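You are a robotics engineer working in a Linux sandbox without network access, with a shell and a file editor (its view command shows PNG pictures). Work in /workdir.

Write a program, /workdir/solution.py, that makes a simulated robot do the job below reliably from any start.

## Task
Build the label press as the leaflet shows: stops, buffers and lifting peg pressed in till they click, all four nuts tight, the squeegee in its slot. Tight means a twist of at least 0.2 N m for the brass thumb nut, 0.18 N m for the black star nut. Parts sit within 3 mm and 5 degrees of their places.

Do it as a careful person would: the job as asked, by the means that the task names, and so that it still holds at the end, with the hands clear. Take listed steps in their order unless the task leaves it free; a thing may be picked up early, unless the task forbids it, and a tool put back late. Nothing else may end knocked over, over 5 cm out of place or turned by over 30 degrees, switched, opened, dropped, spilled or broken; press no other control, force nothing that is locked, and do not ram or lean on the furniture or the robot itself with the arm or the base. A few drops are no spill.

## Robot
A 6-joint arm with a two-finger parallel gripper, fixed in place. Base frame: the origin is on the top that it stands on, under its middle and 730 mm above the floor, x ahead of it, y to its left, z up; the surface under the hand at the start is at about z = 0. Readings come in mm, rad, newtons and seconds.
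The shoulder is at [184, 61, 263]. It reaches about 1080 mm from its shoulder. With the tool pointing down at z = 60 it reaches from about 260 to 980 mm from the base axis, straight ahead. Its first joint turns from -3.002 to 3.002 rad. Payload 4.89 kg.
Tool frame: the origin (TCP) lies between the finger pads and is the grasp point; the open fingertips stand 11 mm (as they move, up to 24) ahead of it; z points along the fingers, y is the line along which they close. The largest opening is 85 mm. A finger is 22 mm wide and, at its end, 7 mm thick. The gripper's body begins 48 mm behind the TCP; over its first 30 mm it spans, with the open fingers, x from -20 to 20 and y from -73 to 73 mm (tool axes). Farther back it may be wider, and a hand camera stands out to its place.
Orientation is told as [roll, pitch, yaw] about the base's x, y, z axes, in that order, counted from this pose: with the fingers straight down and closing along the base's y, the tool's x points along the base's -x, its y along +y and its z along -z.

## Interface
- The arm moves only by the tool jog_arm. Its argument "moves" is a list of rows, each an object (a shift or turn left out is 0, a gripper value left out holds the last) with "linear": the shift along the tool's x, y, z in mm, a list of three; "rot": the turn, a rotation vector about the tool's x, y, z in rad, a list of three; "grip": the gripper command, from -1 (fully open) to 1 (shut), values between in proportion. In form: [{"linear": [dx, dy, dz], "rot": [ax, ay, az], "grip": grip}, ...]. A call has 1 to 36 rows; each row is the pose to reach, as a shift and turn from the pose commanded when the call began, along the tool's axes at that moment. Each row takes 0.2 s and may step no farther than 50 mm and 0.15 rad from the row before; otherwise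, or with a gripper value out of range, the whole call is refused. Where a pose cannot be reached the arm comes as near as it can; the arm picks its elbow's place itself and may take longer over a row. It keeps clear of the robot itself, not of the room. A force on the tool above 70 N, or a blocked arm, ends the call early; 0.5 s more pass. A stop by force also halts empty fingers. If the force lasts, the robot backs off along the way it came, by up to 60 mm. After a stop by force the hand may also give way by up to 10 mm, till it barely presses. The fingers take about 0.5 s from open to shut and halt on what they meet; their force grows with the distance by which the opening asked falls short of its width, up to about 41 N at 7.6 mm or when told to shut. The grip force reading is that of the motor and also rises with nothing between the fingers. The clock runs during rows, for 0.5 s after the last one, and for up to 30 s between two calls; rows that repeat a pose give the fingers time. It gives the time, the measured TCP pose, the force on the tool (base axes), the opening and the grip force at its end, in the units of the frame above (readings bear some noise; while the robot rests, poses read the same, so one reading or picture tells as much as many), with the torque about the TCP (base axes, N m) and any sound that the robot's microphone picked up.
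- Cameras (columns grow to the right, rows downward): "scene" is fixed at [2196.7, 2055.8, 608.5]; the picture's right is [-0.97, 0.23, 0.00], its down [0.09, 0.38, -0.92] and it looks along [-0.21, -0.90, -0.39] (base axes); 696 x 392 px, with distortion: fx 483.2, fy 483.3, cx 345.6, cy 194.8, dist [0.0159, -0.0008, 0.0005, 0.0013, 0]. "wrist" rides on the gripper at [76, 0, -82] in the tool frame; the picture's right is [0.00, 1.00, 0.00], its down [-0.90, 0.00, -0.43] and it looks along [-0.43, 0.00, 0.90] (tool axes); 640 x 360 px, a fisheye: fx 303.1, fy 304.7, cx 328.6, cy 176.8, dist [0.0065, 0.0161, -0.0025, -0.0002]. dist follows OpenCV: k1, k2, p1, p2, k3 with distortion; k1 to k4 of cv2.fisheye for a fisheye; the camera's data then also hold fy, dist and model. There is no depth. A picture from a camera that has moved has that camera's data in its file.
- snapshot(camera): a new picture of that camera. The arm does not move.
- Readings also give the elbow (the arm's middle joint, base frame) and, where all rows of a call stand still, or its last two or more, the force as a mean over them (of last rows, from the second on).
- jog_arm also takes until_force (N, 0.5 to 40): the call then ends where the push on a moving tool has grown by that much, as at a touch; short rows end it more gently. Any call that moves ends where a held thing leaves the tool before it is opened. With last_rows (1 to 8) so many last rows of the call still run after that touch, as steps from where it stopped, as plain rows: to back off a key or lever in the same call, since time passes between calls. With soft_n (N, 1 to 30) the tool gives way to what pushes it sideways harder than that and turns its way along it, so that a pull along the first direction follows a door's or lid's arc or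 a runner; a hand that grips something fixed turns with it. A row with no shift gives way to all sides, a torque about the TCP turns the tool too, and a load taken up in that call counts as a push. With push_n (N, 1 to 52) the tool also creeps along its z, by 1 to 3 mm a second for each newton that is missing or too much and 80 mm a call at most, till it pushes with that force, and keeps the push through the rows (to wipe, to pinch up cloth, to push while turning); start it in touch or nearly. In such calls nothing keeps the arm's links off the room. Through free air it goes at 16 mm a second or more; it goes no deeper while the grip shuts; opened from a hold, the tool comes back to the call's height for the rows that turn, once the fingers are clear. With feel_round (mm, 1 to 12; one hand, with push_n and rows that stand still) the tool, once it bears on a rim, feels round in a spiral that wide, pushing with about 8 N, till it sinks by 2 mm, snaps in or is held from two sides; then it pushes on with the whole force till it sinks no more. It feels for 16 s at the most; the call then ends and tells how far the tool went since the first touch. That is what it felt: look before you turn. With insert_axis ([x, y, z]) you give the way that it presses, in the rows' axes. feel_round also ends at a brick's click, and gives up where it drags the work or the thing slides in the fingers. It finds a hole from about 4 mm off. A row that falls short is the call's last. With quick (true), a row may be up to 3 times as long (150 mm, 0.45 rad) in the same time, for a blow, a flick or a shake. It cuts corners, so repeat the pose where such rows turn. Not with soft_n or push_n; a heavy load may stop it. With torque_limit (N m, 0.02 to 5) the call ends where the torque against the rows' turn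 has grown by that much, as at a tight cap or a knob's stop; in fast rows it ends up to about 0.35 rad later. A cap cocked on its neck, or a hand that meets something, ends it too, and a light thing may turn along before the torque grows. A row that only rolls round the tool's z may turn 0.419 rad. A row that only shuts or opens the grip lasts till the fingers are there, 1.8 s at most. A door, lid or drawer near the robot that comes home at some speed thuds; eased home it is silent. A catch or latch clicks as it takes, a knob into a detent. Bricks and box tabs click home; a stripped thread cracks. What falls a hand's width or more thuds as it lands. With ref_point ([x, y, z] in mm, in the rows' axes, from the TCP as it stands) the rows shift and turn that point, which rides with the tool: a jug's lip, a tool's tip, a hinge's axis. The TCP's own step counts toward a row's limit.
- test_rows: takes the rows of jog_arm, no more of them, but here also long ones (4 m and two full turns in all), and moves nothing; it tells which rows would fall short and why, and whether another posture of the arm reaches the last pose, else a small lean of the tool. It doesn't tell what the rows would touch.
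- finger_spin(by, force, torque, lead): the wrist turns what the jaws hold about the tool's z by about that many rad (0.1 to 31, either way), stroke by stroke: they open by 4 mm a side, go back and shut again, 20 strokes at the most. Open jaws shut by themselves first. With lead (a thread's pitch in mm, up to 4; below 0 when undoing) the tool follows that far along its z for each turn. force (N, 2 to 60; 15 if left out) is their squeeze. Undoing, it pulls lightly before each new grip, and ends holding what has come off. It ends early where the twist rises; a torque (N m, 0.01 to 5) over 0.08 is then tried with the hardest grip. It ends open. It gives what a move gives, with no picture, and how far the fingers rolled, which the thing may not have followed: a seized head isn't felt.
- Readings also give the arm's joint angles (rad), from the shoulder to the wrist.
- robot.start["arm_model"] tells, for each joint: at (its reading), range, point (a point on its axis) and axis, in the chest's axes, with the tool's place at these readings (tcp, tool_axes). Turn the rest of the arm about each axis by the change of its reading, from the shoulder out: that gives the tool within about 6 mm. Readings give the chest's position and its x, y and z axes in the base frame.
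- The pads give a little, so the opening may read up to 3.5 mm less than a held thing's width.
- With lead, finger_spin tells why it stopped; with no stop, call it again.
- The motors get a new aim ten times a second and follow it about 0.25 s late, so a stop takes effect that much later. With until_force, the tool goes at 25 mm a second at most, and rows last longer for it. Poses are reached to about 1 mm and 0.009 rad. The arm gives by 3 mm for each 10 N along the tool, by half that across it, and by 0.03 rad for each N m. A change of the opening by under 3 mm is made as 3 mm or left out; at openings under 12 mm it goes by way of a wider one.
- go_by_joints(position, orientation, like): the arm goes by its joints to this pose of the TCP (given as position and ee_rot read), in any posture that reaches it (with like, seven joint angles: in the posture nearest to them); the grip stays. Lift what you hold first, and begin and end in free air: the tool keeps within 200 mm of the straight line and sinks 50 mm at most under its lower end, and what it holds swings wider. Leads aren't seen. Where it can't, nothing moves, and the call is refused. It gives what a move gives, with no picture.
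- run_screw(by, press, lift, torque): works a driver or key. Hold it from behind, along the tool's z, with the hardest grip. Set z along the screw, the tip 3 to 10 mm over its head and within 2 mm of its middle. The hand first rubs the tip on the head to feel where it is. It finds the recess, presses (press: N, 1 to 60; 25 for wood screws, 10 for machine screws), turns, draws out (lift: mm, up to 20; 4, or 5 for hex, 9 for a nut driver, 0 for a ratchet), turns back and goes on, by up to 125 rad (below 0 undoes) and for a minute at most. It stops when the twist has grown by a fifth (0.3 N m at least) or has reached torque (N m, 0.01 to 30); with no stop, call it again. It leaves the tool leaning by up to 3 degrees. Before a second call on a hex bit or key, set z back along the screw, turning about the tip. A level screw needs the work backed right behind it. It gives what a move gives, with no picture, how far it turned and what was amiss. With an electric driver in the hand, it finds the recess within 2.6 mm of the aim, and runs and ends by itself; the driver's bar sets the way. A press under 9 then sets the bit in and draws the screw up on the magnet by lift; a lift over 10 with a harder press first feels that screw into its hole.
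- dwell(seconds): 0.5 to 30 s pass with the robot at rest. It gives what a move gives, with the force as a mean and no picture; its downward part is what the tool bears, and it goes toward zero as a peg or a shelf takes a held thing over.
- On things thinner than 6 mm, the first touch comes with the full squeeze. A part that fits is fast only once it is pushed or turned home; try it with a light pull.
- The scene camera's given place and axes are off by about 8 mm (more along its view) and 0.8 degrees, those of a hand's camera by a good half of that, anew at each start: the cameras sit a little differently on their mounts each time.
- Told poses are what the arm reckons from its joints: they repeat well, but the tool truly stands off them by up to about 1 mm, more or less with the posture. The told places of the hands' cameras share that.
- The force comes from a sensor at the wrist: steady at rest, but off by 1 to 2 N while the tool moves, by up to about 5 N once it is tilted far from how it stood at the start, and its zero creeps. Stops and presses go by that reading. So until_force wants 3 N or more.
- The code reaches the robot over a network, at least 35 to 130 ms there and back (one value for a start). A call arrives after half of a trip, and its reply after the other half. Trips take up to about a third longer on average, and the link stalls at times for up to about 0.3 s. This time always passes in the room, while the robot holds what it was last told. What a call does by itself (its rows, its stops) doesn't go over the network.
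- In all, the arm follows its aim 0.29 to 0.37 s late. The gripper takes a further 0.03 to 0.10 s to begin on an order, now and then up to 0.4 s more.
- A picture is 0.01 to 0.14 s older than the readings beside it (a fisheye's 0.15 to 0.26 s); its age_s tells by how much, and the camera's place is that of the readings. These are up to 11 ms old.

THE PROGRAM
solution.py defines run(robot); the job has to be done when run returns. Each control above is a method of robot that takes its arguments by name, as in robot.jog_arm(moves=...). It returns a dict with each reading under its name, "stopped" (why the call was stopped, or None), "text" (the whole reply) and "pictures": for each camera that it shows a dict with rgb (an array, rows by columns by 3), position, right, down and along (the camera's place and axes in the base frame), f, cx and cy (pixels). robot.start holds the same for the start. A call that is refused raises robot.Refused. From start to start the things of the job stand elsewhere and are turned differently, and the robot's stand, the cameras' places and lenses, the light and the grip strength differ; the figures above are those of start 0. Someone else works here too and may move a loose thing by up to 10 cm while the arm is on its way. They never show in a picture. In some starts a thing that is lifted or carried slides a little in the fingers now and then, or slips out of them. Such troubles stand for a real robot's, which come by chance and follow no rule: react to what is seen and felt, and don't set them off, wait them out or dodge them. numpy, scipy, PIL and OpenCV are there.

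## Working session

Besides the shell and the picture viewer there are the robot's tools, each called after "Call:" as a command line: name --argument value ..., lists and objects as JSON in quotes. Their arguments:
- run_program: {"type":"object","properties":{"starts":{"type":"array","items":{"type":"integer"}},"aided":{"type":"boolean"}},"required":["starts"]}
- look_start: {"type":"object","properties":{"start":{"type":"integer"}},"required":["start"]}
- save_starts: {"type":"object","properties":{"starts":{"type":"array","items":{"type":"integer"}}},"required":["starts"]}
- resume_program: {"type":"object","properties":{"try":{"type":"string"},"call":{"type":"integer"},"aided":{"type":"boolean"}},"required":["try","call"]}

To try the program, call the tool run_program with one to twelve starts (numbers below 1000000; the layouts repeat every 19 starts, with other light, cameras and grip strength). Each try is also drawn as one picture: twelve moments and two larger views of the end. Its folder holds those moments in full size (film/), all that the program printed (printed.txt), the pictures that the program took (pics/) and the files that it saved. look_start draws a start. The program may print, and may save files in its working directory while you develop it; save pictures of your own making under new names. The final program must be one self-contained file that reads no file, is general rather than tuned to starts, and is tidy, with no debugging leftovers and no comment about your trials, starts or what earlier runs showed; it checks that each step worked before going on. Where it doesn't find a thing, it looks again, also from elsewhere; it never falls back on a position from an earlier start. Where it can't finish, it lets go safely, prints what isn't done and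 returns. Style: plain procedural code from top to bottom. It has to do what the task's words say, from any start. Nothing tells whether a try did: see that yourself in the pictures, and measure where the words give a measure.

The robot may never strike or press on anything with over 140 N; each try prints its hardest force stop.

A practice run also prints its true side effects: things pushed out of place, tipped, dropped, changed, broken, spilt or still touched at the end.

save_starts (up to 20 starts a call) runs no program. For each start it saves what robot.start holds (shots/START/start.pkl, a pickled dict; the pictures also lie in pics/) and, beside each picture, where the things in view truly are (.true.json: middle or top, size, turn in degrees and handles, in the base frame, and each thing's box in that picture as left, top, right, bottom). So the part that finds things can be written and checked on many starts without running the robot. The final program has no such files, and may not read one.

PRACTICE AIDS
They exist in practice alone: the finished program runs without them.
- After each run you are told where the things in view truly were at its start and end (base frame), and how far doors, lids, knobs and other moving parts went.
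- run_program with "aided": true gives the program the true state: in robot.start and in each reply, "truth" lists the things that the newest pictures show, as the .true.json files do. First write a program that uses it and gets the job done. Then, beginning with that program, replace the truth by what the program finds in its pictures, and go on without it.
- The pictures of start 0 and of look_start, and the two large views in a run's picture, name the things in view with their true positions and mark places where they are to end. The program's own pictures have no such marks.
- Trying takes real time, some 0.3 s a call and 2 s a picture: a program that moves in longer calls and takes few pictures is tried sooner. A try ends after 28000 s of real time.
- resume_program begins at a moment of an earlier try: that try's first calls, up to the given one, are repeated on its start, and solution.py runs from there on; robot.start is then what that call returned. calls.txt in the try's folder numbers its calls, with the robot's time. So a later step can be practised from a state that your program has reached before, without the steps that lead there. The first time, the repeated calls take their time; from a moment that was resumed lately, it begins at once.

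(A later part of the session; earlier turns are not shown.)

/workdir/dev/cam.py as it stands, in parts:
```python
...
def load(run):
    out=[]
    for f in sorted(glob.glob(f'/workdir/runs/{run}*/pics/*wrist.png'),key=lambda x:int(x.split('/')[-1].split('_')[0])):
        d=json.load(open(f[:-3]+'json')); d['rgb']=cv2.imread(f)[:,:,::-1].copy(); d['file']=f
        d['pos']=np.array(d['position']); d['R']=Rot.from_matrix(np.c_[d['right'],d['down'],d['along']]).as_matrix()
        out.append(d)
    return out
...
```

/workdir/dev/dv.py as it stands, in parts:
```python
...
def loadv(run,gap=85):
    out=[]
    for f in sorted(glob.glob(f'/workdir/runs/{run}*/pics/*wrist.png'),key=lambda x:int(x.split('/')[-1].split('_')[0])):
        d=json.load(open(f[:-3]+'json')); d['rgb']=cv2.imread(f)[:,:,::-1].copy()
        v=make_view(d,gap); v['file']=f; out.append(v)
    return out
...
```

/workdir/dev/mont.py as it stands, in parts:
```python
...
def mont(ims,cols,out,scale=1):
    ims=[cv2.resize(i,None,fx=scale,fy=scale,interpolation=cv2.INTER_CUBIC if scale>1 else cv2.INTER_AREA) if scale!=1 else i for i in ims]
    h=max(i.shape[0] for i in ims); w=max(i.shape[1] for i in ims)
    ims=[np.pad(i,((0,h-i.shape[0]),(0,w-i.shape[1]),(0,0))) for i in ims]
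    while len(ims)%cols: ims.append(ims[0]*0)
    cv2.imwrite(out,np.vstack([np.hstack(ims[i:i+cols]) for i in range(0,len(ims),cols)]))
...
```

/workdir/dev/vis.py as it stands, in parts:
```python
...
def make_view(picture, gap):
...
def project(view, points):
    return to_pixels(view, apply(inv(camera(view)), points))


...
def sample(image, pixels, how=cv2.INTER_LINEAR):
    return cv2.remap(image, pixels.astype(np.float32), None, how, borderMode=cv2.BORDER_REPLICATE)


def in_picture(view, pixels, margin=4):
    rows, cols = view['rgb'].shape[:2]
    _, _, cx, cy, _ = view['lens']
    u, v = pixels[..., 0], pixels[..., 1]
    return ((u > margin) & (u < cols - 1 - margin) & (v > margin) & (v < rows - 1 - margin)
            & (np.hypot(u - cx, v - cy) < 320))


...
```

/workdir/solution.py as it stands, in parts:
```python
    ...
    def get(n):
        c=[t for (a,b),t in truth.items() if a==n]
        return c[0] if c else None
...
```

```bash
cd /workdir; cat dev/vis.py; cat dev/dv.py; cat dev/shapes.py; cat dev/mont.py
```

```text
import cv2
import numpy as np
from scipy.spatial.transform import Rotation

# ---------------------------------------------------------------- poses

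X, Y, Z = np.eye(3)


def pose(position=(0, 0, 0), turn=(0, 0, 0)):
    """A 4 x 4 pose from a position and a rotation vector."""
    T = np.eye(4)
    T[:3, :3] = cv2.Rodrigues(np.asarray(turn, float))[0]
    T[:3, 3] = position
    return T


def flat(x, y, z, yaw=0.0):
    return pose((x, y, z), (0, 0, yaw))


def inv(T):
    U = np.eye(4)
    U[:3, :3] = T[:3, :3].T
    U[:3, 3] = -T[:3, :3].T @ T[:3, 3]
    return U


def apply(T, points):
    return np.asarray(points, float) @ T[:3, :3].T + T[:3, 3]


def turn_of(T):
    return Rotation.from_matrix(T[:3, :3]).as_rotvec()


def yaw_of(T):
    return float(np.arctan2(T[1, 0], T[0, 0]))


def wrap(angle):
    return (angle + np.pi) % (2 * np.pi) - np.pi


def unit(v):
    return v / (np.linalg.norm(v, axis=-1, keepdims=True) + 1e-12)


# ---------------------------------------------------------------- camera

MOUNT = np.eye(4)
MOUNT[:3, :3] = [[0, -0.9019, -0.4320], [1, 0, 0], [0, -0.4320, 0.9019]]
MOUNT[:3, 3] = [76.2, 0, -81.5]

state = {'mount_error': np.eye(4)}


def make_view(picture, gap):
    told = np.eye(4)
    axes = np.c_[picture['right'], picture['down'], picture['along']]
    told[:3, :3] = Rotation.from_matrix(axes).as_matrix()
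    told[:3, 3] = picture['position']
    return {'rgb': picture['rgb'].astype(np.float32), 'told': told, 'gap': gap, 'tool': told @ inv(MOUNT),
            'lens': (picture['f'], picture['fy'], picture['cx'], picture['cy'], picture['dist'])}


def camera(view):
    return view['told'] @ state['mount_error']


def bend(k, t):
    t2 = t * t
    return 1 + t2 * (k[0] + t2 * (k[1] + t2 * (k[2] + t2 * k[3])))


def to_pixels(view, q):
    """Pixels of points given in the camera's frame."""
    fx, fy, cx, cy, k = view['lens']
    r = np.hypot(q[..., 0], q[..., 1]) + 1e-9
    t = np.arctan2(r, q[..., 2])
    s = t * bend(k, t) / r
    return np.stack([fx * s * q[..., 0] + cx, fy * s * q[..., 1] + cy], -1)


def project(view, points):
    return to_pixels(view, apply(inv(camera(view)), points))


def sight_lines(view, pixels):
    fx, fy, cx, cy, k = view['lens']
    x, y = (pixels[..., 0] - cx) / fx, (pixels[..., 1] - cy) / fy
    t = d = np.hypot(x, y) + 1e-9
    for _ in range(6):
        t = d / bend(k, t)
    return np.stack([np.sin(t) * x / d, np.sin(t) * y / d, np.cos(t)], -1) @ camera(view)[:3, :3].T


def on_level(view, pixels, z):
    eye, d = camera(view)[:3, 3], sight_lines(view, np.asarray(pixels, float))
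    return eye + d * (z - eye[2]) / d[..., 2:]


def sample(image, pixels, how=cv2.INTER_LINEAR):
    return cv2.remap(image, pixels.astype(np.float32), None, how, borderMode=cv2.BORDER_REPLICATE)


def in_picture(view, pixels, margin=4):
    rows, cols = view['rgb'].shape[:2]
    _, _, cx, cy, _ = view['lens']
    u, v = pixels[..., 0], pixels[..., 1]
    return ((u > margin) & (u < cols - 1 - margin) & (v > margin) & (v < rows - 1 - margin)
            & (np.hypot(u - cx, v - cy) < 320))


# ---------------------------------------------------------------- shapes

def box(x0, x1, y0, y1, z0, z1):
    return 'box', np.array([x0, y0, z0], float), np.array([x1, y1, z1], float)


def rod(x, y, z0, z1, r):
    return 'rod', np.array([x, y, z0], float), np.array([x, y, z1], float), r


def axle(x, y0, y1, z, r):
    return 'rod', np.array([x, y0, z], float), np.array([x, y1, z], float), r


def hole(x, y, z, r):
    return 'hole', np.array([x, y, z], float), r


def fingertip(gap):
    """How far the fingertips stand ahead of the TCP at an opening."""
    return float(np.interp(gap, [0, 17, 30, 43, 64, 85], [24.0, 24.1, 23.5, 21.9, 18.0, 11.0]))


def hand_shape(gap, grow=0.0):
    tip, h = fingertip(gap), gap / 2
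    shape = [box(-20 - grow, 20 + grow, -75, 75, -100, tip - 60 + grow)]
    for half, inner, outer, back, front in ((11, h, h + 7.5, 40, 0), (10, h + 4, h + 14, 60, 18),
                                            (14, h + 2, h + 27, 65, 34), (19, h - 8, h + 32, 70, 44)):
        for y0, y1 in ((inner, outer), (-outer, -inner)):
            shape.append(box(-half - grow, half + grow, y0 - grow, y1 + grow, tip - back, tip - front + grow))
    return shape


def crossing(solid, start, step, grow=0.0):
    """Where the lines start + t * step enter and leave a solid."""
    step = np.where(np.abs(step) < 1e-9, 1e-9, step)
    if solid[0] == 'box':
        a, b = (solid[1] - grow - start) / step, (solid[2] + grow - start) / step
        return np.minimum(a, b).max(-1), np.maximum(a, b).min(-1)
    axis = unit(solid[2] - solid[1])
    s, d = (start - solid[1]) @ axis, step @ axis
    a, b = (-grow - s) / d, (np.linalg.norm(solid[2] - solid[1]) + grow - s) / d
    p, q = start - solid[1] - s[..., None] * axis, step - d[..., None] * axis
    qq, pq = (q * q).sum(-1) + 1e-12, (p * q).sum(-1)
    root = pq * pq - qq * ((p * p).sum(-1) - (solid[3] + grow) ** 2)
    half = np.sqrt(np.maximum(root, 0))
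    enter = np.maximum(np.minimum(a, b), (-pq - half) / qq)
    return np.where(root > 0, enter, np.inf), np.minimum(np.maximum(a, b), (-pq + half) / qq)


def hidden(points, eye, things, grow=0.0):
    """Which points lie behind or in any of the things, each a (shape, pose), as seen from the eye."""
    out = np.zeros(points.shape[:-1], bool)
    for shape, T in things:
        start = apply(inv(T), points)
        step = apply(inv(T), eye) - start
        for solid in shape:
            if solid[0] != 'hole':
                enter, leave = crossing(solid, start, step, grow)
                out |= (enter < leave) & (leave > 0) & (enter < 1)
    return out


def inside(points, shape, grow=0.0):
    out = np.zeros(points.shape[:-1], bool)
    for solid in shape:
        if solid[0] == 'box':
            out |= ((points > solid[1] - grow) & (points < solid[2] + grow)).all(-1)
        elif solid[0] == 'rod':
            axis = unit(solid[2] - solid[1])
            s = (points - solid[1]) @ axis
            r = np.linalg.norm(points - solid[1] - s[..., None] * axis, axis=-1)
            out |= (s > -grow) & (s < np.linalg.norm(solid[2] - solid[1]) + grow) & (r < solid[3] + grow)
    return out


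def solid_edges(solid, eye, pitch):
    """Rows of points along a solid's edges: (points, tangents, normals of the two faces that meet there)."""
    def line(a, b, n1, n2):
        n = int(np.clip(np.linalg.norm(b - a) / pitch, 2, 40))
        t = (np.arange(n)[:, None] + 1) / (n + 1)
        return [a + t * (b - a)] + [np.tile(v, (n, 1)) for v in (unit(b - a), n1, n2)]

    def ring(centre, axis, r):
        n = int(np.clip(2 * np.pi * r / pitch, 20, 48))
        e1 = unit(np.cross(axis, Y if abs(axis[1]) < 0.9 else X))
        t = np.arange(n)[:, None] * 2 * np.pi / n
        out = np.cos(t) * e1 + np.sin(t) * np.cross(axis, e1)
        return [centre + r * out, np.cross(axis, out), np.tile(axis, (n, 1)), out]

    if solid[0] == 'hole':
        points, tangents, up, out = ring(solid[1], Z, solid[2])
        return [[points, tangents, up, -up]] if eye[2] > solid[1][2] else []
    if solid[0] == 'rod':
        _, a, b, r = solid
        axis = unit(b - a)
        rows = [ring(a, -axis, r), ring(b, axis, r)]
        off = eye - a - ((eye - a) @ axis) * axis
        if np.linalg.norm(off) > 2 * r:
            c = r / np.linalg.norm(off)
            for side in (-1, 1):
                n = c * unit(off) + side * np.sqrt(1 - c * c) * np.cross(axis, unit(off))
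                rows.append(line(a + r * n, b + r * n, unit(n + 0.2 * unit(off)), unit(n - 0.2 * unit(off))))
        return rows
    rows = []
    for i in range(3):
        j, k = (i + 1) % 3, (i + 2) % 3
        for sj in (0, 1):
            for sk in (0, 1):
                a, b = solid[1].copy(), solid[2].copy()
                a[j] = b[j] = solid[1 + sj][j]
                a[k] = b[k] = solid[1 + sk][k]
                rows.append(line(a, b, (2 * sj - 1) * np.eye(3)[j], (2 * sk - 1) * np.eye(3)[k]))
    return rows


def visible_edges(view, shape, T, others=()):
    """Points on the shape's edges that the view shows, in the shape's frame, and the picture's normals there."""
    eye_world = camera(view)[:3, 3]
    eye = apply(inv(T), eye_world)
    pitch = np.linalg.norm(eye) / 90
    rows = [(row, i) for i, solid in enumerate(shape) for row in solid_edges(solid, eye, pitch)]
    points, tangents, n1, n2 = (np.concatenate([row[k] for row, _ in rows]) for k in range(4))
    owner = np.concatenate([np.full(len(row[0]), i) for row, i in rows])
    toward = unit(eye - points)
    face1, face2 = (n1 * toward).sum(1), (n2 * toward).sum(1)
    keep = np.maximum(face1, face2) > 0
    outline = np.minimum(face1, face2) < 0
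    keep &= outline | (np.minimum(face1, face2) > 0.08)
    for i, solid in enumerate(shape):
        if solid[0] != 'hole':
            mine = (owner == i) | np.array([s[0] == 'hole' for s in shape])[owner]
            keep &= mine | ~hidden(points, eye, [([solid], np.eye(4))], 0.3)
            keep &= (owner == i) | ~hidden(points + 0.5 * toward, eye, [([solid], np.eye(4))])
    world = apply(T, points)
    keep &= ~hidden(world, eye_world, [(hand_shape(view['gap'], 1.2), view['tool'])])
    keep &= ~hidden(world + 2.5 * unit(eye_world - world), eye_world, others, 0.6)
    pixels = project(view, world)
    along = project(view, apply(T, points + 0.5 * tangents)) - pixels
    keep &= in_picture(view, pixels) & (np.linalg.norm(along, axis=1) > 0.12)
    normals = unit(along[:, ::-1] * [1, -1])
    return points[keep], pixels[keep], normals[keep], owner[keep]


def find_edges(view, pixels, normals, reach):
    """For each pixel, the offset along its normal to the likeliest edge, and that edge's strength."""
    steps = np.arange(-reach - 2, reach + 2.01, 0.5)
    across = normals[:, ::-1] * [1, -1]
    line = pixels[:, None] + steps[:, None] * normals[:, None]
    profile = sum(sample(view['rgb'], line + s * across[:, None], cv2.INTER_CUBIC) for s in (-1, 0, 1)) / 3
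    slope = np.linalg.norm(profile[:, 3:] + profile[:, 2:-1] - profile[:, 1:-2] - profile[:, :-3], axis=2) / 2
    steps = steps[:-3] + 0.75
    left, mid, right = slope[:, :-2], slope[:, 1:-1], slope[:, 2:]
    score = np.where((mid >= left) & (mid > right), np.sqrt(mid) * np.exp(-0.5 * (steps[1:-1] / reach) ** 2 * 2), 0)
    best = score.argmax(1)
    at = np.arange(len(best)), best
    shift = 0.5 * (left[at] - right[at]) / np.minimum(left[at] - 2 * mid[at] + right[at], -1e-6)
    return steps[1:-1][best] + 0.5 * np.clip(shift, -1, 1), np.where(score[at] > 0, mid[at], 0)


def fit(views, shape, T, slack, others=(), reaches=(4, 2.5, 1.5), calibrate=False):
    """Move the shape till its edges lie on those of the views; slack is how far each of its six motions may go.

    Returns the pose and the share of the shape's edges that were found."""
    T0, weight0 = T, 1 / np.square(np.r_[slack, [10, 10, 10, 0.015, 0.015, 0.015] if calibrate else [1e-6] * 6])
    for reach in reaches:
        rows, misses, count = [], [], 0
        for view in views:
            points, pixels, normals, _ = visible_edges(view, shape, T, others)
            if len(points) == 0:
                continue
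            miss, strength = find_edges(view, pixels, normals, reach)
            seen = inv(camera(view)) @ T
            q = apply(seen, points)
            g = np.stack([((to_pixels(view, q + 0.01 * e) - pixels) * normals).sum(1) * 100 for e in (X, Y, Z)], 1)
            own = g @ seen[:3, :3]
            found = strength > 7
            rows.append(np.c_[own, np.cross(points, own), -g, -np.cross(q, g)][found])
            misses.append(miss[found])
            count += len(points)
        if count < 12:
            return T0, 0.0
        J, miss = np.concatenate(rows), np.concatenate(misses)
        gone = inv(T0) @ T
        gone = np.r_[gone[:3, 3], turn_of(gone), np.zeros(6)]
        step = np.zeros(12)
        for width in (0.8, 0.6, 0.45, 0.3, 0.25, 0.25):
            w = 1 / (1 + ((miss - J @ step) / (width * reach)) ** 2) ** 2
            step = np.linalg.solve((J.T * w) @ J + np.diag(weight0), (J.T * w) @ miss - weight0 * gone)
        T = T @ pose(step[:3], step[3:6])
        if calibrate:
            state['mount_error'] = state['mount_error'] @ pose(step[6:9], step[9:])
    return T, float((np.abs(miss - J @ step) < 0.7).sum() / count)
from vis import *
import vis, json, glob, pickle
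from mont import mont
from scipy.optimize import least_squares
np.set_printoptions(precision=2,suppress=True,linewidth=200)
def loadv(run,gap=85):
    out=[]
    for f in sorted(glob.glob(f'/workdir/runs/{run}*/pics/*wrist.png'),key=lambda x:int(x.split('/')[-1].split('_')[0])):
        d=json.load(open(f[:-3]+'json')); d['rgb']=cv2.imread(f)[:,:,::-1].copy()
        v=make_view(d,gap); v['file']=f; out.append(v)
    return out
def overlay(view,items,scale=3,crop=None,others=(),pad=15):
    im=cv2.resize(np.clip(view['rgb'],0,255).astype(np.uint8)[:,:,::-1],None,fx=scale,fy=scale,interpolation=cv2.INTER_CUBIC).copy()
    allp=[]
    for shape,T in items:
        p,px,n,o=visible_edges(view,shape,T,others); allp.append(px)
        for q in px:
            cv2.circle(im,(int(round((q[0]+.5)*scale-.5)),int(round((q[1]+.5)*scale-.5))),1,(0,255,0) ,-1) if scale>3 else cv2.circle(im,(int(round((q[0]+.5)*scale-.5)),int(round((q[1]+.5)*scale-.5))),0,(255,0,255),-1)
    if crop:
        a=np.concatenate(allp)
        if len(a)==0: return im[:10,:10]
        x0,y0=np.maximum(a.min(0)-pad,0).astype(int); x1,y1=(a.max(0)+pad).astype(int)
        im=im[y0*scale:y1*scale,x0*scale:x1*scale]
    return im
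def fitdims(views,make,x0,names=None,reaches=(3,2,1.5,1.5),prior=3.0,others=(),calfree=False):
    """make(x)->list of (shape,T)"""
    x=np.array(x0,float); x0=x.copy(); n0=len(x)
    def edges_all(v,shape,T,ref):
        eye=apply(inv(T),camera(v)[:3,3])
        return eye
    for reach in reaches:
        J=[];r=[]
        items=make(x)
        pert=[make(x+0.02*np.eye(n0)[k]) for k in range(n0)]
        for v in views:
            for ii,(shape,T) in enumerate(items):
                p,px,n,o=visible_edges(v,shape,T,others)
                if len(p)==0: continue
                d,s=find_edges(v,px,n,reach); ok=s>6
                p,px,n,d=p[ok],px[ok],n[ok],d[ok]
                if len(p)==0: continue
                eye=apply(inv(T),camera(v)[:3,3]); pitch=np.linalg.norm(eye)/90
                allp=lambda sh:[row[0] for so in sh for row in solid_edges(so,eye,pitch)]
                A=allp(shape); cat=np.concatenate(A)
                from scipy.spatial import cKDTree
                idx=cKDTree(cat).query(p)[1]
                Jv=np.zeros((len(p),n0))
                for k in range(n0):
                    sh,Tk=pert[k][ii]
                    B=allp(sh)
                    if len(B)!=len(A): continue
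                    B=np.concatenate([b if len(b)==len(a) else a for a,b in zip(A,B)])
                    Jv[:,k]=((project(v,apply(Tk,B[idx]))-px)*n).sum(1)/0.02
                J.append(Jv); r.append(d)
        J=np.concatenate(J); r=np.concatenate(r); dx=np.zeros(n0)
        for it in range(6):
            e=r-J@dx; w=1/(1+(e/(0.25*reach))**2)
            H=(J*w[:,None]).T@J+np.eye(n0)/prior**2
            dx=np.linalg.solve(H,(J*w[:,None]).T@r-(x-x0)/prior**2)
        x=x+dx
    sd=np.sqrt(np.diag(np.linalg.inv(H)))*0.5
    print('n',len(r),'med',np.median(abs(e)).round(3),' '.join(f'{a}={b:.2f}({c:.2f})' for a,b,c in zip(names or range(n0),x,sd)))
    return x
def named(views,make,**kw):
    opts={k:kw.pop(k) for k in ('reaches','prior','others') if k in kw}
    names=list(kw); x=fitdims(views,lambda x:make(**dict(zip(names,x))),list(kw.values()),names,**opts)
    return make(**dict(zip(names,x)))
def setcal(c): state['mount_error']=pose(c[:3],np.array(c[3:6])/1000)
from vis import *
DECK=14.0
BASE=[box(-135,135,-125,125,2,DECK),box(-19.5,75.5,-45,45,DECK,23.6),box(14.5,112.5,98.2,116,DECK,28)]
for k in (-1,1):
    BASE+=[box(-68,-53.5,*sorted((k*54.7,k*75.3)),DECK,17.8),rod(-117,k*101,DECK,52,3.8),rod(-73,k*101,DECK,44.5,3.8)]
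BASE+=[hole(*c,DECK,4.05) for c in [(-27.3,-25),(-27.3,25),(30.6,-52.9),(104.7,-60),(104.7,60)]]
import cv2,glob,sys,numpy as np
def mont(ims,cols,out,scale=1):
    ims=[cv2.resize(i,None,fx=scale,fy=scale,interpolation=cv2.INTER_CUBIC if scale>1 else cv2.INTER_AREA) if scale!=1 else i for i in ims]
    h=max(i.shape[0] for i in ims); w=max(i.shape[1] for i in ims)
    ims=[np.pad(i,((0,h-i.shape[0]),(0,w-i.shape[1]),(0,0))) for i in ims]
    while len(ims)%cols: ims.append(ims[0]*0)
    cv2.imwrite(out,np.vstack([np.hstack(ims[i:i+cols]) for i in range(0,len(ims),cols)]))
if __name__=='__main__':
    run=sys.argv[1]; idx=eval(sys.argv[2]); cols=int(sys.argv[3]); sc=float(sys.argv[4]) if len(sys.argv)>4 else 1
    f=sorted(glob.glob(f'/workdir/runs/{run}*/pics/*wrist.png'),key=lambda x:int(x.split('/')[-1].split('_')[0]))
    ims=[]
    for i in idx:
        im=cv2.imread(f[i])
        if len(sys.argv)>5:
            x0,y0,x1,y1=eval(sys.argv[5]); im=im[y0:y1,x0:x1].copy()
        cv2.putText(im,f'{i}:'+f[i].split('/')[-1][:-10],(2,12),0,0.4,(0,255,255),1)
        ims.append(im)
    mont(ims,cols,'/workdir/dev/v.png',sc)
```

Call:
run_program --starts '[10,11,12,13,14,15,16,17,18]' --aided true

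```text
start 10: the program ran to its end; ended at 53 s after 39 calls; force stops 0; side effects: none; picture: runs/010_start10/film.png
truly, at the start (base frame, mm): press base middle [442.0, -439.0, 26.0], turned 90.0 degrees; blue shim middle [405.0, -215.0, 20.0], turned 91.0 degrees; white bearing block middle [325.0, -253.0, 16.0], turned -160.0 degrees; keeper plate middle [403.0, -95.0, 21.0], turned 91.0 degrees; blue shim middle [404.0, -155.0, 20.0], turned 91.0 degrees; white bearing block middle [313.0, -42.0, 16.0], turned 13.0 degrees; keeper plate middle [402.0, -35.0, 21.0], turned 91.0 degrees; hinge bar middle [428.0, -700.0, 31.0], turned -8.0 degrees; label screen middle [366.0, -865.0, 18.0], turned -78.0 degrees; orange clamp strip middle [591.0, -707.0, 19.0], turned 96.0 degrees; small squeegee middle [362.0, -634.0, 38.0], turned 90.0 degrees; red lay stop middle [494.0, -250.0, 16.0], turned 164.0 degrees; red lay stop middle [349.0, -187.0, 16.0], turned 161.0 degrees; red lay stop middle [520.0, -154.0, 16.0], turned -88.0 degrees; black buffer middle [520.0, -104.0, 18.0], turned 75.0 degrees; black buffer middle [548.0, -57.0, 23.0], turned 91.0 degrees
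truly, at the end (base frame, mm): press base middle [442.0, -439.0, 26.0], turned 90.0 degrees; white bearing block middle [325.0, -253.0, 16.0], turned -160.0 degrees; keeper plate middle [403.0, -95.0, 21.0], turned 91.0 degrees; white bearing block middle [313.0, -42.0, 16.0], turned 13.0 degrees; keeper plate middle [402.0, -35.0, 21.0], turned 91.0 degrees; hinge bar middle [428.0, -700.0, 31.0], turned -8.0 degrees; label screen middle [366.0, -865.0, 18.0], turned -78.0 degrees; orange clamp strip middle [591.0, -707.0, 19.0], turned 96.0 degrees; small squeegee middle [362.0, -634.0, 38.0], turned 90.0 degrees; red lay stop middle [494.0, -250.0, 16.0], turned 164.0 degrees; screen board middle [442.0, -739.0, 12.0], turned 90.0 degrees

start 11: the program ran to its end; ended at 55 s after 39 calls; force stops 0; side effects: none; picture: runs/010_start11/film.png
truly, at the start (base frame, mm): press base middle [442.0, -339.0, 26.0], turned 90.0 degrees; blue shim middle [417.0, -129.0, 20.0], turned 90.0 degrees; white bearing block middle [338.0, -83.0, 16.0], turned -139.0 degrees; keeper plate middle [417.0, -9.0, 21.0], turned 90.0 degrees; blue shim middle [417.0, -69.0, 20.0], turned 90.0 degrees; white bearing block middle [333.0, 61.0, 16.0], turned 0.0 degrees; keeper plate middle [417.0, 51.0, 21.0], turned 90.0 degrees; hinge bar middle [525.0, -646.0, 31.0], turned 86.0 degrees; label screen middle [359.0, -731.0, 18.0], turned -88.0 degrees; orange clamp strip middle [623.0, -624.0, 16.0], turned -80.0 degrees; small squeegee middle [335.0, -557.0, 38.0], turned 102.0 degrees; red lay stop middle [562.0, -149.0, 22.0], turned 90.0 degrees; red lay stop middle [562.0, -105.0, 22.0], turned 90.0 degrees; red lay stop middle [562.0,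 -61.0, 22.0], turned 90.0 degrees; black buffer middle [562.0, -17.0, 23.0], turned 90.0 degrees; black buffer middle [562.0, 27.0, 23.0], turned 90.0 degrees
truly, at the end (base frame, mm): press base middle [442.0, -339.0, 26.0], turned 90.0 degrees; blue shim middle [417.0, -129.0, 20.0], turned 90.0 degrees; white bearing block middle [338.0, -83.0, 16.0], turned -139.0 degrees; keeper plate middle [417.0, -9.0, 21.0], turned 90.0 degrees; blue shim middle [417.0, -69.0, 20.0], turned 90.0 degrees; white bearing block middle [333.0, 61.0, 16.0], turned 0.0 degrees; keeper plate middle [417.0, 51.0, 21.0], turned 90.0 degrees; hinge bar middle [525.0, -646.0, 31.0], turned 86.0 degrees; label screen middle [359.0, -731.0, 18.0], turned -88.0 degrees; orange clamp strip middle [623.0, -624.0, 16.0], turned -80.0 degrees; small squeegee middle [335.0, -557.0, 38.0], turned 102.0 degrees; screen board middle [443.0, -641.0, 12.0], turned 86.0 degrees

start 12: the program ran to its end; ended at 50 s after 39 calls; force stops 0; side effects: none; picture: runs/010_start12/film.png
truly, at the start (base frame, mm): press base middle [442.0, -439.0, 26.0], turned 90.0 degrees; blue shim middle [417.0, -229.0, 20.0], turned 90.0 degrees; white bearing block middle [320.0, -155.0, 16.0], turned -73.0 degrees; keeper plate middle [417.0, -109.0, 21.0], turned 90.0 degrees; blue shim middle [417.0, -169.0, 20.0], turned 90.0 degrees; white bearing block middle [329.0, -12.0, 16.0], turned -107.0 degrees; keeper plate middle [417.0, -49.0, 21.0], turned 90.0 degrees; hinge bar middle [548.0, -786.0, 31.0], turned 97.0 degrees; label screen middle [375.0, -816.0, 18.0], turned 97.0 degrees; orange clamp strip middle [624.0, -756.0, 4.0], turned -80.0 degrees; small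 squeegee middle [392.0, -653.0, 38.0], turned -91.0 degrees; red lay stop middle [526.0, -166.0, 16.0], turned -152.0 degrees; red lay stop middle [562.0, -205.0, 22.0], turned 90.0 degrees; red lay stop middle [428.0, -269.0, 16.0], turned -33.0 degrees; black buffer middle [483.0, -176.0, 18.0], turned -149.0 degrees; black buffer middle [538.0, -70.0, 18.0], turned -16.0 degrees
truly, at the end (base frame, mm): press base middle [442.0, -439.0, 26.0], turned 90.0 degrees; blue shim middle [417.0, -229.0, 20.0], turned 90.0 degrees; white bearing block middle [320.0, -155.0, 16.0], turned -73.0 degrees; keeper plate middle [417.0, -109.0, 21.0], turned 90.0 degrees; white bearing block middle [329.0, -12.0, 16.0], turned -107.0 degrees; keeper plate middle [417.0, -49.0, 21.0], turned 90.0 degrees; hinge bar middle [548.0, -786.0, 31.0], turned 97.0 degrees; label screen middle [375.0, -816.0, 18.0], turned 97.0 degrees; orange clamp strip middle [624.0, -756.0, 4.0], turned -80.0 degrees; small squeegee middle [392.0, -653.0, 38.0], turned -91.0 degrees; red lay stop middle [526.0, -166.0, 16.0], turned -152.0 degrees; red lay stop middle [562.0, -205.0, 22.0], turned 90.0 degrees; red lay stop middle [428.0, -269.0, 16.0], turned -33.0 degrees; black buffer middle [483.0, -176.0, 18.0], turned -149.0 degrees; brass thumb nut middle [500.0, -229.0, 17.0], turned 90.0 degrees; brass thumb nut middle [320.0, -261.0, 17.0], turned 96.0 degrees

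start 13: the program ran to its end; ended at 51 s after 39 calls; force stops 0; side effects: none; picture: runs/010_start13/film.png
truly, at the start (base frame, mm): press base middle [442.0, -439.0, 26.0], turned 90.0 degrees; blue shim middle [411.0, -227.0, 20.0], turned 89.0 degrees; white bearing block middle [325.0, -190.0, 16.0], turned 179.0 degrees; keeper plate middle [414.0, -107.0, 21.0], turned 89.0 degrees; blue shim middle [413.0, -167.0, 20.0], turned 89.0 degrees; white bearing block middle [328.0, -80.0, 16.0], turned 179.0 degrees; keeper plate middle [415.0, -47.0, 21.0], turned 89.0 degrees; hinge bar middle [522.0, -762.0, 31.0], turned 91.0 degrees; label screen middle [350.0, -839.0, 18.0], turned -57.0 degrees; orange clamp strip middle [589.0, -761.0, 21.0], turned 91.0 degrees; small squeegee middle [381.0, -685.0, 38.0], turned 96.0 degrees; black buffer middle [357.0, -12.0, 18.0], turned 103.0 degrees; black star nut middle [488.0, -71.0, 17.0], turned 39.0 degrees; black star nut middle [492.0, -22.0, 17.0], turned 116.0 degrees; press leaflet middle [120.0, -377.0, 133.0], turned 80.0 degrees
truly, at the end (base frame, mm): press base middle [442.0, -439.0, 26.0], turned 90.0 degrees; blue shim middle [411.0, -227.0, 20.0], turned 89.0 degrees; white bearing block middle [325.0, -190.0, 16.0], turned 179.0 degrees; keeper plate middle [414.0, -107.0, 21.0], turned 89.0 degrees; blue shim middle [413.0, -167.0, 20.0], turned 89.0 degrees; white bearing block middle [328.0, -80.0, 16.0], turned 179.0 degrees; keeper plate middle [415.0, -47.0, 21.0], turned 89.0 degrees; hinge bar middle [522.0, -762.0, 31.0], turned 91.0 degrees; label screen middle [350.0, -839.0, 18.0], turned -57.0 degrees; orange clamp strip middle [589.0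, -761.0, 21.0], turned 91.0 degrees; small squeegee middle [381.0, -685.0, 38.0], turned 96.0 degrees; red lay stop middle [526.0, -265.0, 16.0], turned 95.0 degrees; brass thumb nut middle [494.0, -229.0, 17.0], turned 89.0 degrees; screen board middle [439.0, -764.0, 12.0], turned 91.0 degrees

start 14: the program ran to its end; ended at 50 s after 39 calls; force stops 0; side effects: none; picture: runs/010_start14/film.png
truly, at the start (base frame, mm): press base middle [442.0, -439.0, 26.0], turned 90.0 degrees; blue shim middle [417.0, -229.0, 20.0], turned 90.0 degrees; white bearing block middle [330.0, -194.0, 16.0], turned 180.0 degrees; keeper plate middle [417.0, -109.0, 21.0], turned 90.0 degrees; blue shim middle [417.0, -169.0, 20.0], turned 90.0 degrees; white bearing block middle [326.0, -109.0, 16.0], turned -77.0 degrees; keeper plate middle [417.0, -49.0, 21.0], turned 90.0 degrees; hinge bar middle [515.0, -770.0, 31.0], turned 92.0 degrees; label screen middle [327.0, -854.0, 18.0], turned -153.0 degrees; orange clamp strip middle [620.0, -741.0, 4.0], turned 87.0 degrees; small squeegee middle [418.0, -677.0, 38.0], turned 113.0 degrees; red lay stop middle [441.0, -263.0, 16.0], turned 138.0 degrees; red lay stop middle [487.0, -213.0, 16.0], turned -143.0 degrees; black buffer middle [368.0, -269.0, 18.0], turned -76.0 degrees; black buffer middle [562.0, -73.0, 23.0], turned 90.0 degrees; brass thumb nut middle [501.0, -256.0, 17.0], turned -151.0 degrees
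truly, at the end (base frame, mm): press base middle [442.0, -439.0, 26.0], turned 90.0 degrees; white bearing block middle [330.0, -194.0, 16.0], turned 180.0 degrees; keeper plate middle [417.0, -109.0, 21.0], turned 90.0 degrees; blue shim middle [417.0, -169.0, 20.0], turned 90.0 degrees; white bearing block middle [326.0, -109.0, 16.0], turned -77.0 degrees; keeper plate middle [417.0, -49.0, 21.0], turned 90.0 degrees; hinge bar middle [515.0, -770.0, 31.0], turned 92.0 degrees; label screen middle [327.0, -854.0, 18.0], turned -153.0 degrees; orange clamp strip middle [620.0, -741.0, 4.0], turned 87.0 degrees; small squeegee middle [418.0, -677.0, 38.0], turned 113.0 degrees; red lay stop middle [562.0, -249.0, 22.0], turned 90.0 degrees; red lay stop middle [441.0, -263.0, 16.0], turned 138.0 degrees; black buffer middle [368.0, -269.0, 18.0], turned -76.0 degrees; brass thumb nut middle [501.0, -256.0, 17.0], turned -151.0 degrees; screen board middle [432.0, -772.0, 12.0], turned 92.0 degrees

start 15: the program ran to its end; ended at 54 s after 39 calls; force stops 0; side effects: none; picture: runs/010_start15/film.png
truly, at the start (base frame, mm): press base middle [442.0, -339.0, 26.0], turned 90.0 degrees; blue shim middle [417.0, -129.0, 20.0], turned 90.0 degrees; white bearing block middle [314.0, -123.0, 16.0], turned 45.0 degrees; keeper plate middle [417.0, -9.0, 21.0], turned 90.0 degrees; blue shim middle [417.0, -69.0, 20.0], turned 90.0 degrees; white bearing block middle [336.0, -6.0, 16.0], turned -42.0 degrees; keeper plate middle [417.0, 51.0, 21.0], turned 90.0 degrees; hinge bar middle [528.0, -620.0, 31.0], turned 93.0 degrees; label screen middle [357.0, -720.0, 18.0], turned 121.0 degrees; orange clamp strip middle [595.0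, -617.0, 21.0], turned 93.0 degrees; small squeegee middle [360.0, -523.0, 38.0], turned 93.0 degrees; red lay stop middle [562.0, -149.0, 22.0], turned 90.0 degrees; red lay stop middle [562.0, -105.0, 22.0], turned 90.0 degrees; red lay stop middle [562.0, -61.0, 22.0], turned 90.0 degrees; black buffer middle [562.0, -17.0, 23.0], turned 90.0 degrees; black buffer middle [562.0, 27.0, 23.0], turned 90.0 degrees
truly, at the end (base frame, mm): press base middle [442.0, -339.0, 26.0], turned 90.0 degrees; blue shim middle [417.0, -129.0, 20.0], turned 90.0 degrees; white bearing block middle [314.0, -123.0, 16.0], turned 45.0 degrees; keeper plate middle [417.0, -9.0, 21.0], turned 90.0 degrees; blue shim middle [417.0, -69.0, 20.0], turned 90.0 degrees; white bearing block middle [336.0, -6.0, 16.0], turned -42.0 degrees; keeper plate middle [417.0, 51.0, 21.0], turned 90.0 degrees; hinge bar middle [528.0, -620.0, 31.0], turned 93.0 degrees; label screen middle [357.0, -720.0, 18.0], turned 121.0 degrees; orange clamp strip middle [595.0, -617.0, 21.0], turned 93.0 degrees; small squeegee middle [360.0, -523.0, 38.0], turned 93.0 degrees; black star nut middle [500.0, -9.0, 17.0], turned 90.0 degrees; yellow lifting peg middle [529.0, 69.0, 20.0], turned 100.0 degrees; screen board middle [445.0, -624.0, 12.0], turned 93.0 degrees

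start 16: the program ran to its end; ended at 51 s after 39 calls; force stops 0; side effects: none; picture: runs/010_start16/film.png
truly, at the start (base frame, mm): press base middle [442.0, -439.0, 26.0], turned 90.0 degrees; blue shim middle [417.0, -229.0, 19.0], turned 90.0 degrees; white bearing block middle [313.0, -264.0, 16.0], turned -113.0 degrees; keeper plate middle [417.0, -109.0, 21.0], turned 90.0 degrees; blue shim middle [417.0, -169.0, 19.0], turned 90.0 degrees; white bearing block middle [343.0, -28.0, 16.0], turned -15.0 degrees; keeper plate middle [417.0, -49.0, 21.0], turned 90.0 degrees; hinge bar middle [524.0, -739.0, 31.0], turned 90.0 degrees; label screen middle [325.0, -782.0, 18.0], turned 97.0 degrees; orange clamp strip middle [609.0, -599.0, 12.0], turned 87.0 degrees; small squeegee middle [362.0, -634.0, 38.0], turned 90.0 degrees; red lay stop middle [493.0, -156.0, 16.0], turned -85.0 degrees; red lay stop middle [402.0, -12.0, 16.0], turned -78.0 degrees; red lay stop middle [525.0, -195.0, 16.0], turned 109.0 degrees; black buffer middle [562.0, -117.0, 23.0], turned 90.0 degrees; black buffer middle [533.0, -73.0, 18.0], turned 143.0 degrees
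truly, at the end (base frame, mm): press base middle [442.0, -439.0, 26.0], turned 90.0 degrees; blue shim middle [417.0, -229.0, 19.0], turned 90.0 degrees; white bearing block middle [313.0, -264.0, 16.0], turned -113.0 degrees; keeper plate middle [417.0, -109.0, 21.0], turned 90.0 degrees; blue shim middle [417.0, -169.0, 19.0], turned 90.0 degrees; white bearing block middle [343.0, -28.0, 16.0], turned -15.0 degrees; keeper plate middle [417.0, -49.0, 21.0], turned 90.0 degrees; hinge bar middle [524.0, -739.0, 31.0], turned 90.0 degrees; label screen middle [325.0, -782.0, 18.0], turned 97.0 degrees; orange clamp strip middle [609.0, -599.0, 12.0], turned 87.0 degrees; small squeegee middle [362.0, -634.0, 38.0], turned 90.0 degrees; red lay stop middle [525.0, -195.0, 16.0], turned 109.0 degrees; brass thumb nut middle [483.0, -243.0, 17.0], turned 19.0 degrees; screen board middle [442.0, -739.0, 11.0], turned 90.0 degrees

start 17: the program ran to its end; ended at 55 s after 39 calls; force stops 0; side effects: none; picture: runs/010_start17/film.png
truly, at the start (base frame, mm): press base middle [392.0, -389.0, 26.0], turned 90.0 degrees; blue shim middle [363.0, -181.0, 20.0], turned 93.0 degrees; white bearing block middle [275.0, -215.0, 16.0], turned 114.0 degrees; keeper plate middle [358.0, -62.0, 21.0], turned 93.0 degrees; blue shim middle [361.0, -122.0, 20.0], turned 93.0 degrees; white bearing block middle [269.0, -40.0, 16.0], turned -177.0 degrees; keeper plate middle [355.0, -2.0, 21.0], turned 93.0 degrees; hinge bar middle [475.0, -689.0, 31.0], turned 90.0 degrees; label screen middle [307.0, -813.0, 18.0], turned -24.0 degrees; orange clamp strip middle [574.0, -587.0, 10.0], turned -91.0 degrees; small squeegee middle [374.0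, -630.0, 38.0], turned -135.0 degrees; red lay stop middle [507.0, -151.0, 22.0], turned -14.0 degrees; red lay stop middle [475.0, -72.0, 16.0], turned -91.0 degrees; red lay stop middle [505.0, -107.0, 22.0], turned 93.0 degrees; black buffer middle [503.0, -63.0, 23.0], turned 93.0 degrees; black buffer middle [501.0, -19.0, 23.0], turned 93.0 degrees
truly, at the end (base frame, mm): press base middle [392.0, -389.0, 26.0], turned 90.0 degrees; blue shim middle [363.0, -181.0, 20.0], turned 93.0 degrees; white bearing block middle [275.0, -215.0, 16.0], turned 114.0 degrees; keeper plate middle [358.0, -62.0, 21.0], turned 93.0 degrees; blue shim middle [361.0, -122.0, 20.0], turned 93.0 degrees; white bearing block middle [269.0, -40.0, 16.0], turned -177.0 degrees; keeper plate middle [355.0, -2.0, 21.0], turned 93.0 degrees; hinge bar middle [475.0, -689.0, 31.0], turned 90.0 degrees; label screen middle [307.0, -813.0, 18.0], turned -24.0 degrees; orange clamp strip middle [574.0, -587.0, 10.0], turned -91.0 degrees; small squeegee middle [374.0, -630.0, 38.0], turned -135.0 degrees; brass thumb nut middle [446.0, -178.0, 17.0], turned 93.0 degrees; screen board middle [392.0, -689.0, 12.0], turned 90.0 degrees

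start 18: the program ran to its end; ended at 52 s after 39 calls; force stops 0; side effects: none; picture: runs/010_start18/film.png
truly, at the start (base frame, mm): press base middle [442.0, -339.0, 26.0], turned 90.0 degrees; blue shim middle [417.0, -129.0, 20.0], turned 90.0 degrees; white bearing block middle [317.0, -64.0, 16.0], turned -5.0 degrees; keeper plate middle [417.0, -9.0, 21.0], turned 90.0 degrees; blue shim middle [417.0, -69.0, 20.0], turned 90.0 degrees; white bearing block middle [330.0, 16.0, 16.0], turned 180.0 degrees; keeper plate middle [417.0, 51.0, 21.0], turned 90.0 degrees; hinge bar middle [529.0, -669.0, 31.0], turned 87.0 degrees; label screen middle [354.0, -728.0, 18.0], turned -116.0 degrees; orange clamp strip middle [596.0, -672.0, 21.0], turned 87.0 degrees; small squeegee middle [371.0, -557.0, 38.0], turned 87.0 degrees; red lay stop middle [524.0, -155.0, 16.0], turned -3.0 degrees; red lay stop middle [562.0, -105.0, 22.0], turned 90.0 degrees; red lay stop middle [562.0, -61.0, 22.0], turned 90.0 degrees; black buffer middle [562.0, -17.0, 23.0], turned 90.0 degrees; black buffer middle [562.0, 27.0, 23.0], turned 90.0 degrees
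truly, at the end (base frame, mm): press base middle [442.0, -339.0, 26.0], turned 90.0 degrees; white bearing block middle [317.0, -64.0, 16.0], turned -5.0 degrees; keeper plate middle [417.0, -9.0, 21.0], turned 90.0 degrees; white bearing block middle [330.0, 16.0, 16.0], turned 180.0 degrees; keeper plate middle [417.0, 51.0, 21.0], turned 90.0 degrees; hinge bar middle [529.0, -669.0, 31.0], turned 87.0 degrees; label screen middle [354.0, -728.0, 18.0], turned -116.0 degrees; orange clamp strip middle [596.0, -672.0, 21.0], turned 87.0 degrees; small squeegee middle [371.0, -557.0, 38.0], turned 87.0 degrees; screen board middle [446.0, -665.0, 12.0], turned 87.0 degrees
```

```bash
cd /workdir; cat > dev/truths.py <<'E'
import pickle,glob,numpy as np
def truth(s):
    f=glob.glob(f'/workdir/runs/0[01][09]_start{s}/log.pkl')[0]
    return pickle.load(open(f,'rb'))[1]
if __name__=='__main__':
    for s in range(19):
        T=truth(s)
        l=[t for t in T if 'leaf' in t['name']]
        b=[t for t in T if 'press base' in t['name']]
        print(s,len(T),[(t['centre'],t.get('turn_deg',t.get('turn'))) for t in l],b[0]['centre'])
    for t in truth(12): print(t)
E
python3 dev/truths.py
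```

```text
0 22 [] [442.0, -339.0, 26.0]
1 21 [([125.0, -469.0, 133.0], None)] [442.0, -389.0, 26.0]
2 22 [([132.0, -389.0, 133.0], None)] [467.0, -426.0, 26.0]
3 22 [] [506.0, -432.0, 26.0]
4 22 [([141.0, -408.0, 133.0], None)] [442.0, -439.0, 26.0]
5 20 [] [442.0, -439.0, 26.0]
6 24 [([83.0, -455.0, 133.0], None)] [392.0, -439.0, 26.0]
7 23 [([125.0, -407.0, 133.0], None)] [442.0, -439.0, 26.0]
8 22 [([112.0, -370.0, 138.0], None)] [391.0, -439.0, 26.0]
9 22 [([126.0, -362.0, 133.0], None)] [392.0, -439.0, 26.0]
10 22 [([143.0, -437.0, 133.0], None)] [442.0, -439.0, 26.0]
11 23 [([125.0, -356.0, 133.0], None)] [442.0, -339.0, 26.0]
12 22 [([106.0, -370.0, 133.0], None)] [442.0, -439.0, 26.0]
13 24 [([120.0, -377.0, 133.0], None)] [442.0, -439.0, 26.0]
14 21 [] [442.0, -439.0, 26.0]
15 23 [] [442.0, -339.0, 26.0]
16 20 [([156.0, -469.0, 133.0], None)] [442.0, -439.0, 26.0]
17 23 [([133.0, -383.0, 133.0], None)] [392.0, -389.0, 26.0]
18 23 [] [442.0, -339.0, 26.0]
{'name': 'press base', 'centre': [442.0, -439.0, 26.0], 'size': [250.0, 270.0, 52.0], 'yaw': 90.0, 'tilt': 0, 'foot_top_z': [0.0, 52.0]}
{'name': 'blue shim', 'centre': [417.0, -229.0, 20.0], 'size': [26.0, 66.0, 5.0], 'yaw': 90.0, 'tilt': 0, 'foot_top_z': [17.0, 22.0]}
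{'name': 'white bearing block', 'centre': [320.0, -155.0, 16.0], 'size': [26.0, 66.0, 15.0], 'yaw': -73.0, 'tilt': 0, 'foot_top_z': [9.0, 24.0]}
{'name': 'keeper plate', 'centre': [417.0, -109.0, 21.0], 'size': [26.0, 66.0, 8.0], 'yaw': 90.0, 'tilt': 0, 'foot_top_z': [17.0, 25.0]}
{'name': 'blue shim', 'centre': [417.0, -169.0, 20.0], 'size': [26.0, 66.0, 5.0], 'yaw': 90.0, 'tilt': 0, 'foot_top_z': [17.0, 22.0]}
{'name': 'white bearing block', 'centre': [329.0, -12.0, 16.0], 'size': [26.0, 66.0, 15.0], 'yaw': -107.0, 'tilt': 0, 'foot_top_z': [9.0, 24.0]}
{'name': 'keeper plate', 'centre': [417.0, -49.0, 21.0], 'size': [26.0, 66.0, 8.0], 'yaw': 90.0, 'tilt': 0, 'foot_top_z': [17.0, 25.0]}
{'name': 'hinge bar', 'centre': [548.0, -786.0, 31.0], 'size': [222.0, 55.0, 44.0], 'yaw': 97.0, 'tilt': 0, 'foot_top_z': [9.0, 53.0]}
{'name': 'label screen', 'centre': [375.0, -816.0, 18.0], 'size': [170.0, 190.0, 18.0], 'yaw': 97.0, 'tilt': 0, 'foot_top_z': [9.0, 27.0]}
{'name': 'orange clamp strip', 'centre': [624.0, -756.0, 4.0], 'size': [150.0, 20.0, 8.0], 'yaw': -80.0, 'tilt': 0, 'foot_top_z': [0.0, 8.0]}
{'name': 'small squeegee', 'centre': [392.0, -653.0, 38.0], 'size': [16.0, 90.0, 58.0], 'yaw': -91.0, 'tilt': 0, 'foot_top_z': [9.0, 67.0]}
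{'name': 'red lay stop', 'centre': [526.0, -166.0, 16.0], 'size': [14.0, 14.0, 20.0], 'yaw': -152.0, 'tilt': 91, 'foot_top_z': [8.0, 24.0]}
{'name': 'red lay stop', 'centre': [562.0, -205.0, 22.0], 'size': [14.0, 14.0, 20.0], 'yaw': 90.0, 'tilt': 0, 'foot_top_z': [12.0, 32.0]}
{'name': 'red lay stop', 'centre': [428.0, -269.0, 16.0], 'size': [14.0, 14.0, 20.0], 'yaw': -33.0, 'tilt': 91, 'foot_top_z': [8.0, 24.0]}
{'name': 'black buffer', 'centre': [483.0, -176.0, 18.0], 'size': [18.0, 18.0, 22.0], 'yaw': -149.0, 'tilt': 91, 'foot_top_z': [8.0, 29.0]}
{'name': 'black buffer', 'centre': [538.0, -70.0, 18.0], 'size': [18.0, 18.0, 22.0], 'yaw': -16.0, 'tilt': 91, 'foot_top_z': [7.0, 28.0]}
{'name': 'brass thumb nut', 'centre': [500.0, -229.0, 17.0], 'size': [26.0, 26.0, 16.0], 'yaw': 90.0, 'tilt': 0, 'foot_top_z': [9.0, 25.0]}
{'name': 'brass thumb nut', 'centre': [320.0, -261.0, 17.0], 'size': [26.0, 26.0, 16.0], 'yaw': 96.0, 'tilt': 0, 'foot_top_z': [9.0, 25.0]}
{'name': 'black star nut', 'centre': [484.0, -127.0, 17.0], 'size': [26.0, 26.0, 16.0], 'yaw': 167.0, 'tilt': 0, 'foot_top_z': [9.0, 25.0]}
{'name': 'yellow lifting peg', 'centre': [532.0, -230.0, 18.0], 'size': [22.0, 22.0, 34.0], 'yaw': 115.0, 'tilt': 76, 'foot_top_z': [-1.0, 38.0]}
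{'name': 'press leaflet', 'centre': [106.0, -370.0, 133.0], 'size': [420.0, 193.0, 265.0], 'yaw': 85.0, 'tilt': 0, 'foot_top_z': [0.0, 265.0]}
{'name': 'fittings board', 'centre': [442.0, -139.0, 11.0], 'size': [270.0, 300.0, 21.0], 'yaw': 90.0, 'tilt': 0, 'foot_top_z': [0.0, 21.0]}
```

```bash
cd /workdir/dev; cat > s1.py <<'E'
from dv import *
import sys
def survey(s): 
    return loadv(glob.glob(f'/workdir/runs/0[01][09]_start{s}')[0].split('/')[-1]+'/../'+glob.glob(f'/workdir/runs/0[01][09]_start{s}')[0].split('/')[-1]+'/.' [:0])
def surv(s):
    d=glob.glob(f'/workdir/runs/0[01][09]_start{s}')[0]
    out=[]
    for f in sorted(glob.glob(d+'/pics/*wrist.png'),key=lambda x:int(x.split('/')[-1].split('_')[0])):
        j=json.load(open(f[:-3]+'json')); j['rgb']=cv2.imread(f)[:,:,::-1].copy()
        v=make_view(j,85); v['file']=f; out.append(v)
    return out
def ortho(view,cx,cy,hx,hy,z,res):
    xs=np.arange(cx+hx,cx-hx,-res); ys=np.arange(cy+hy,cy-hy,-res)
    P=np.stack(np.broadcast_arrays(xs[:,None],ys[None,:],z),-1).astype(float)
    px=project(view,P)
    im=sample(view['rgb'],px,cv2.INTER_CUBIC); im[~in_picture(view,px,0)]=0
    return np.clip(im,0,255).astype(np.uint8)[:,:,::-1].copy()
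if __name__=='__main__':
    from truths import truth
    ims=[]
    for s in range(19):
        V=surv(s); T=truth(s)
        c=np.mean([t['centre'] for t in T if t['name'] in('keeper plate','blue shim')],0)
        im=ortho(V[3],c[0]+25,c[1],175,170,14,0.9); cv2.putText(im,str(s),(2,16),0,0.6,(0,255,255),2); ims.append(im)
    mont(ims,5,'v.png')
E
python3 s1.py; ls ../runs/010_start10/pics | head -8;  ls ../runs/010_start10/
```

```text
000_scene.json
000_scene.png
000_wrist.json
000_wrist.png
003_wrist.json
003_wrist.png
006_wrist.json
006_wrist.png
calls.txt
film
film.png
log.pkl
pics
printed.txt
solution.py
```

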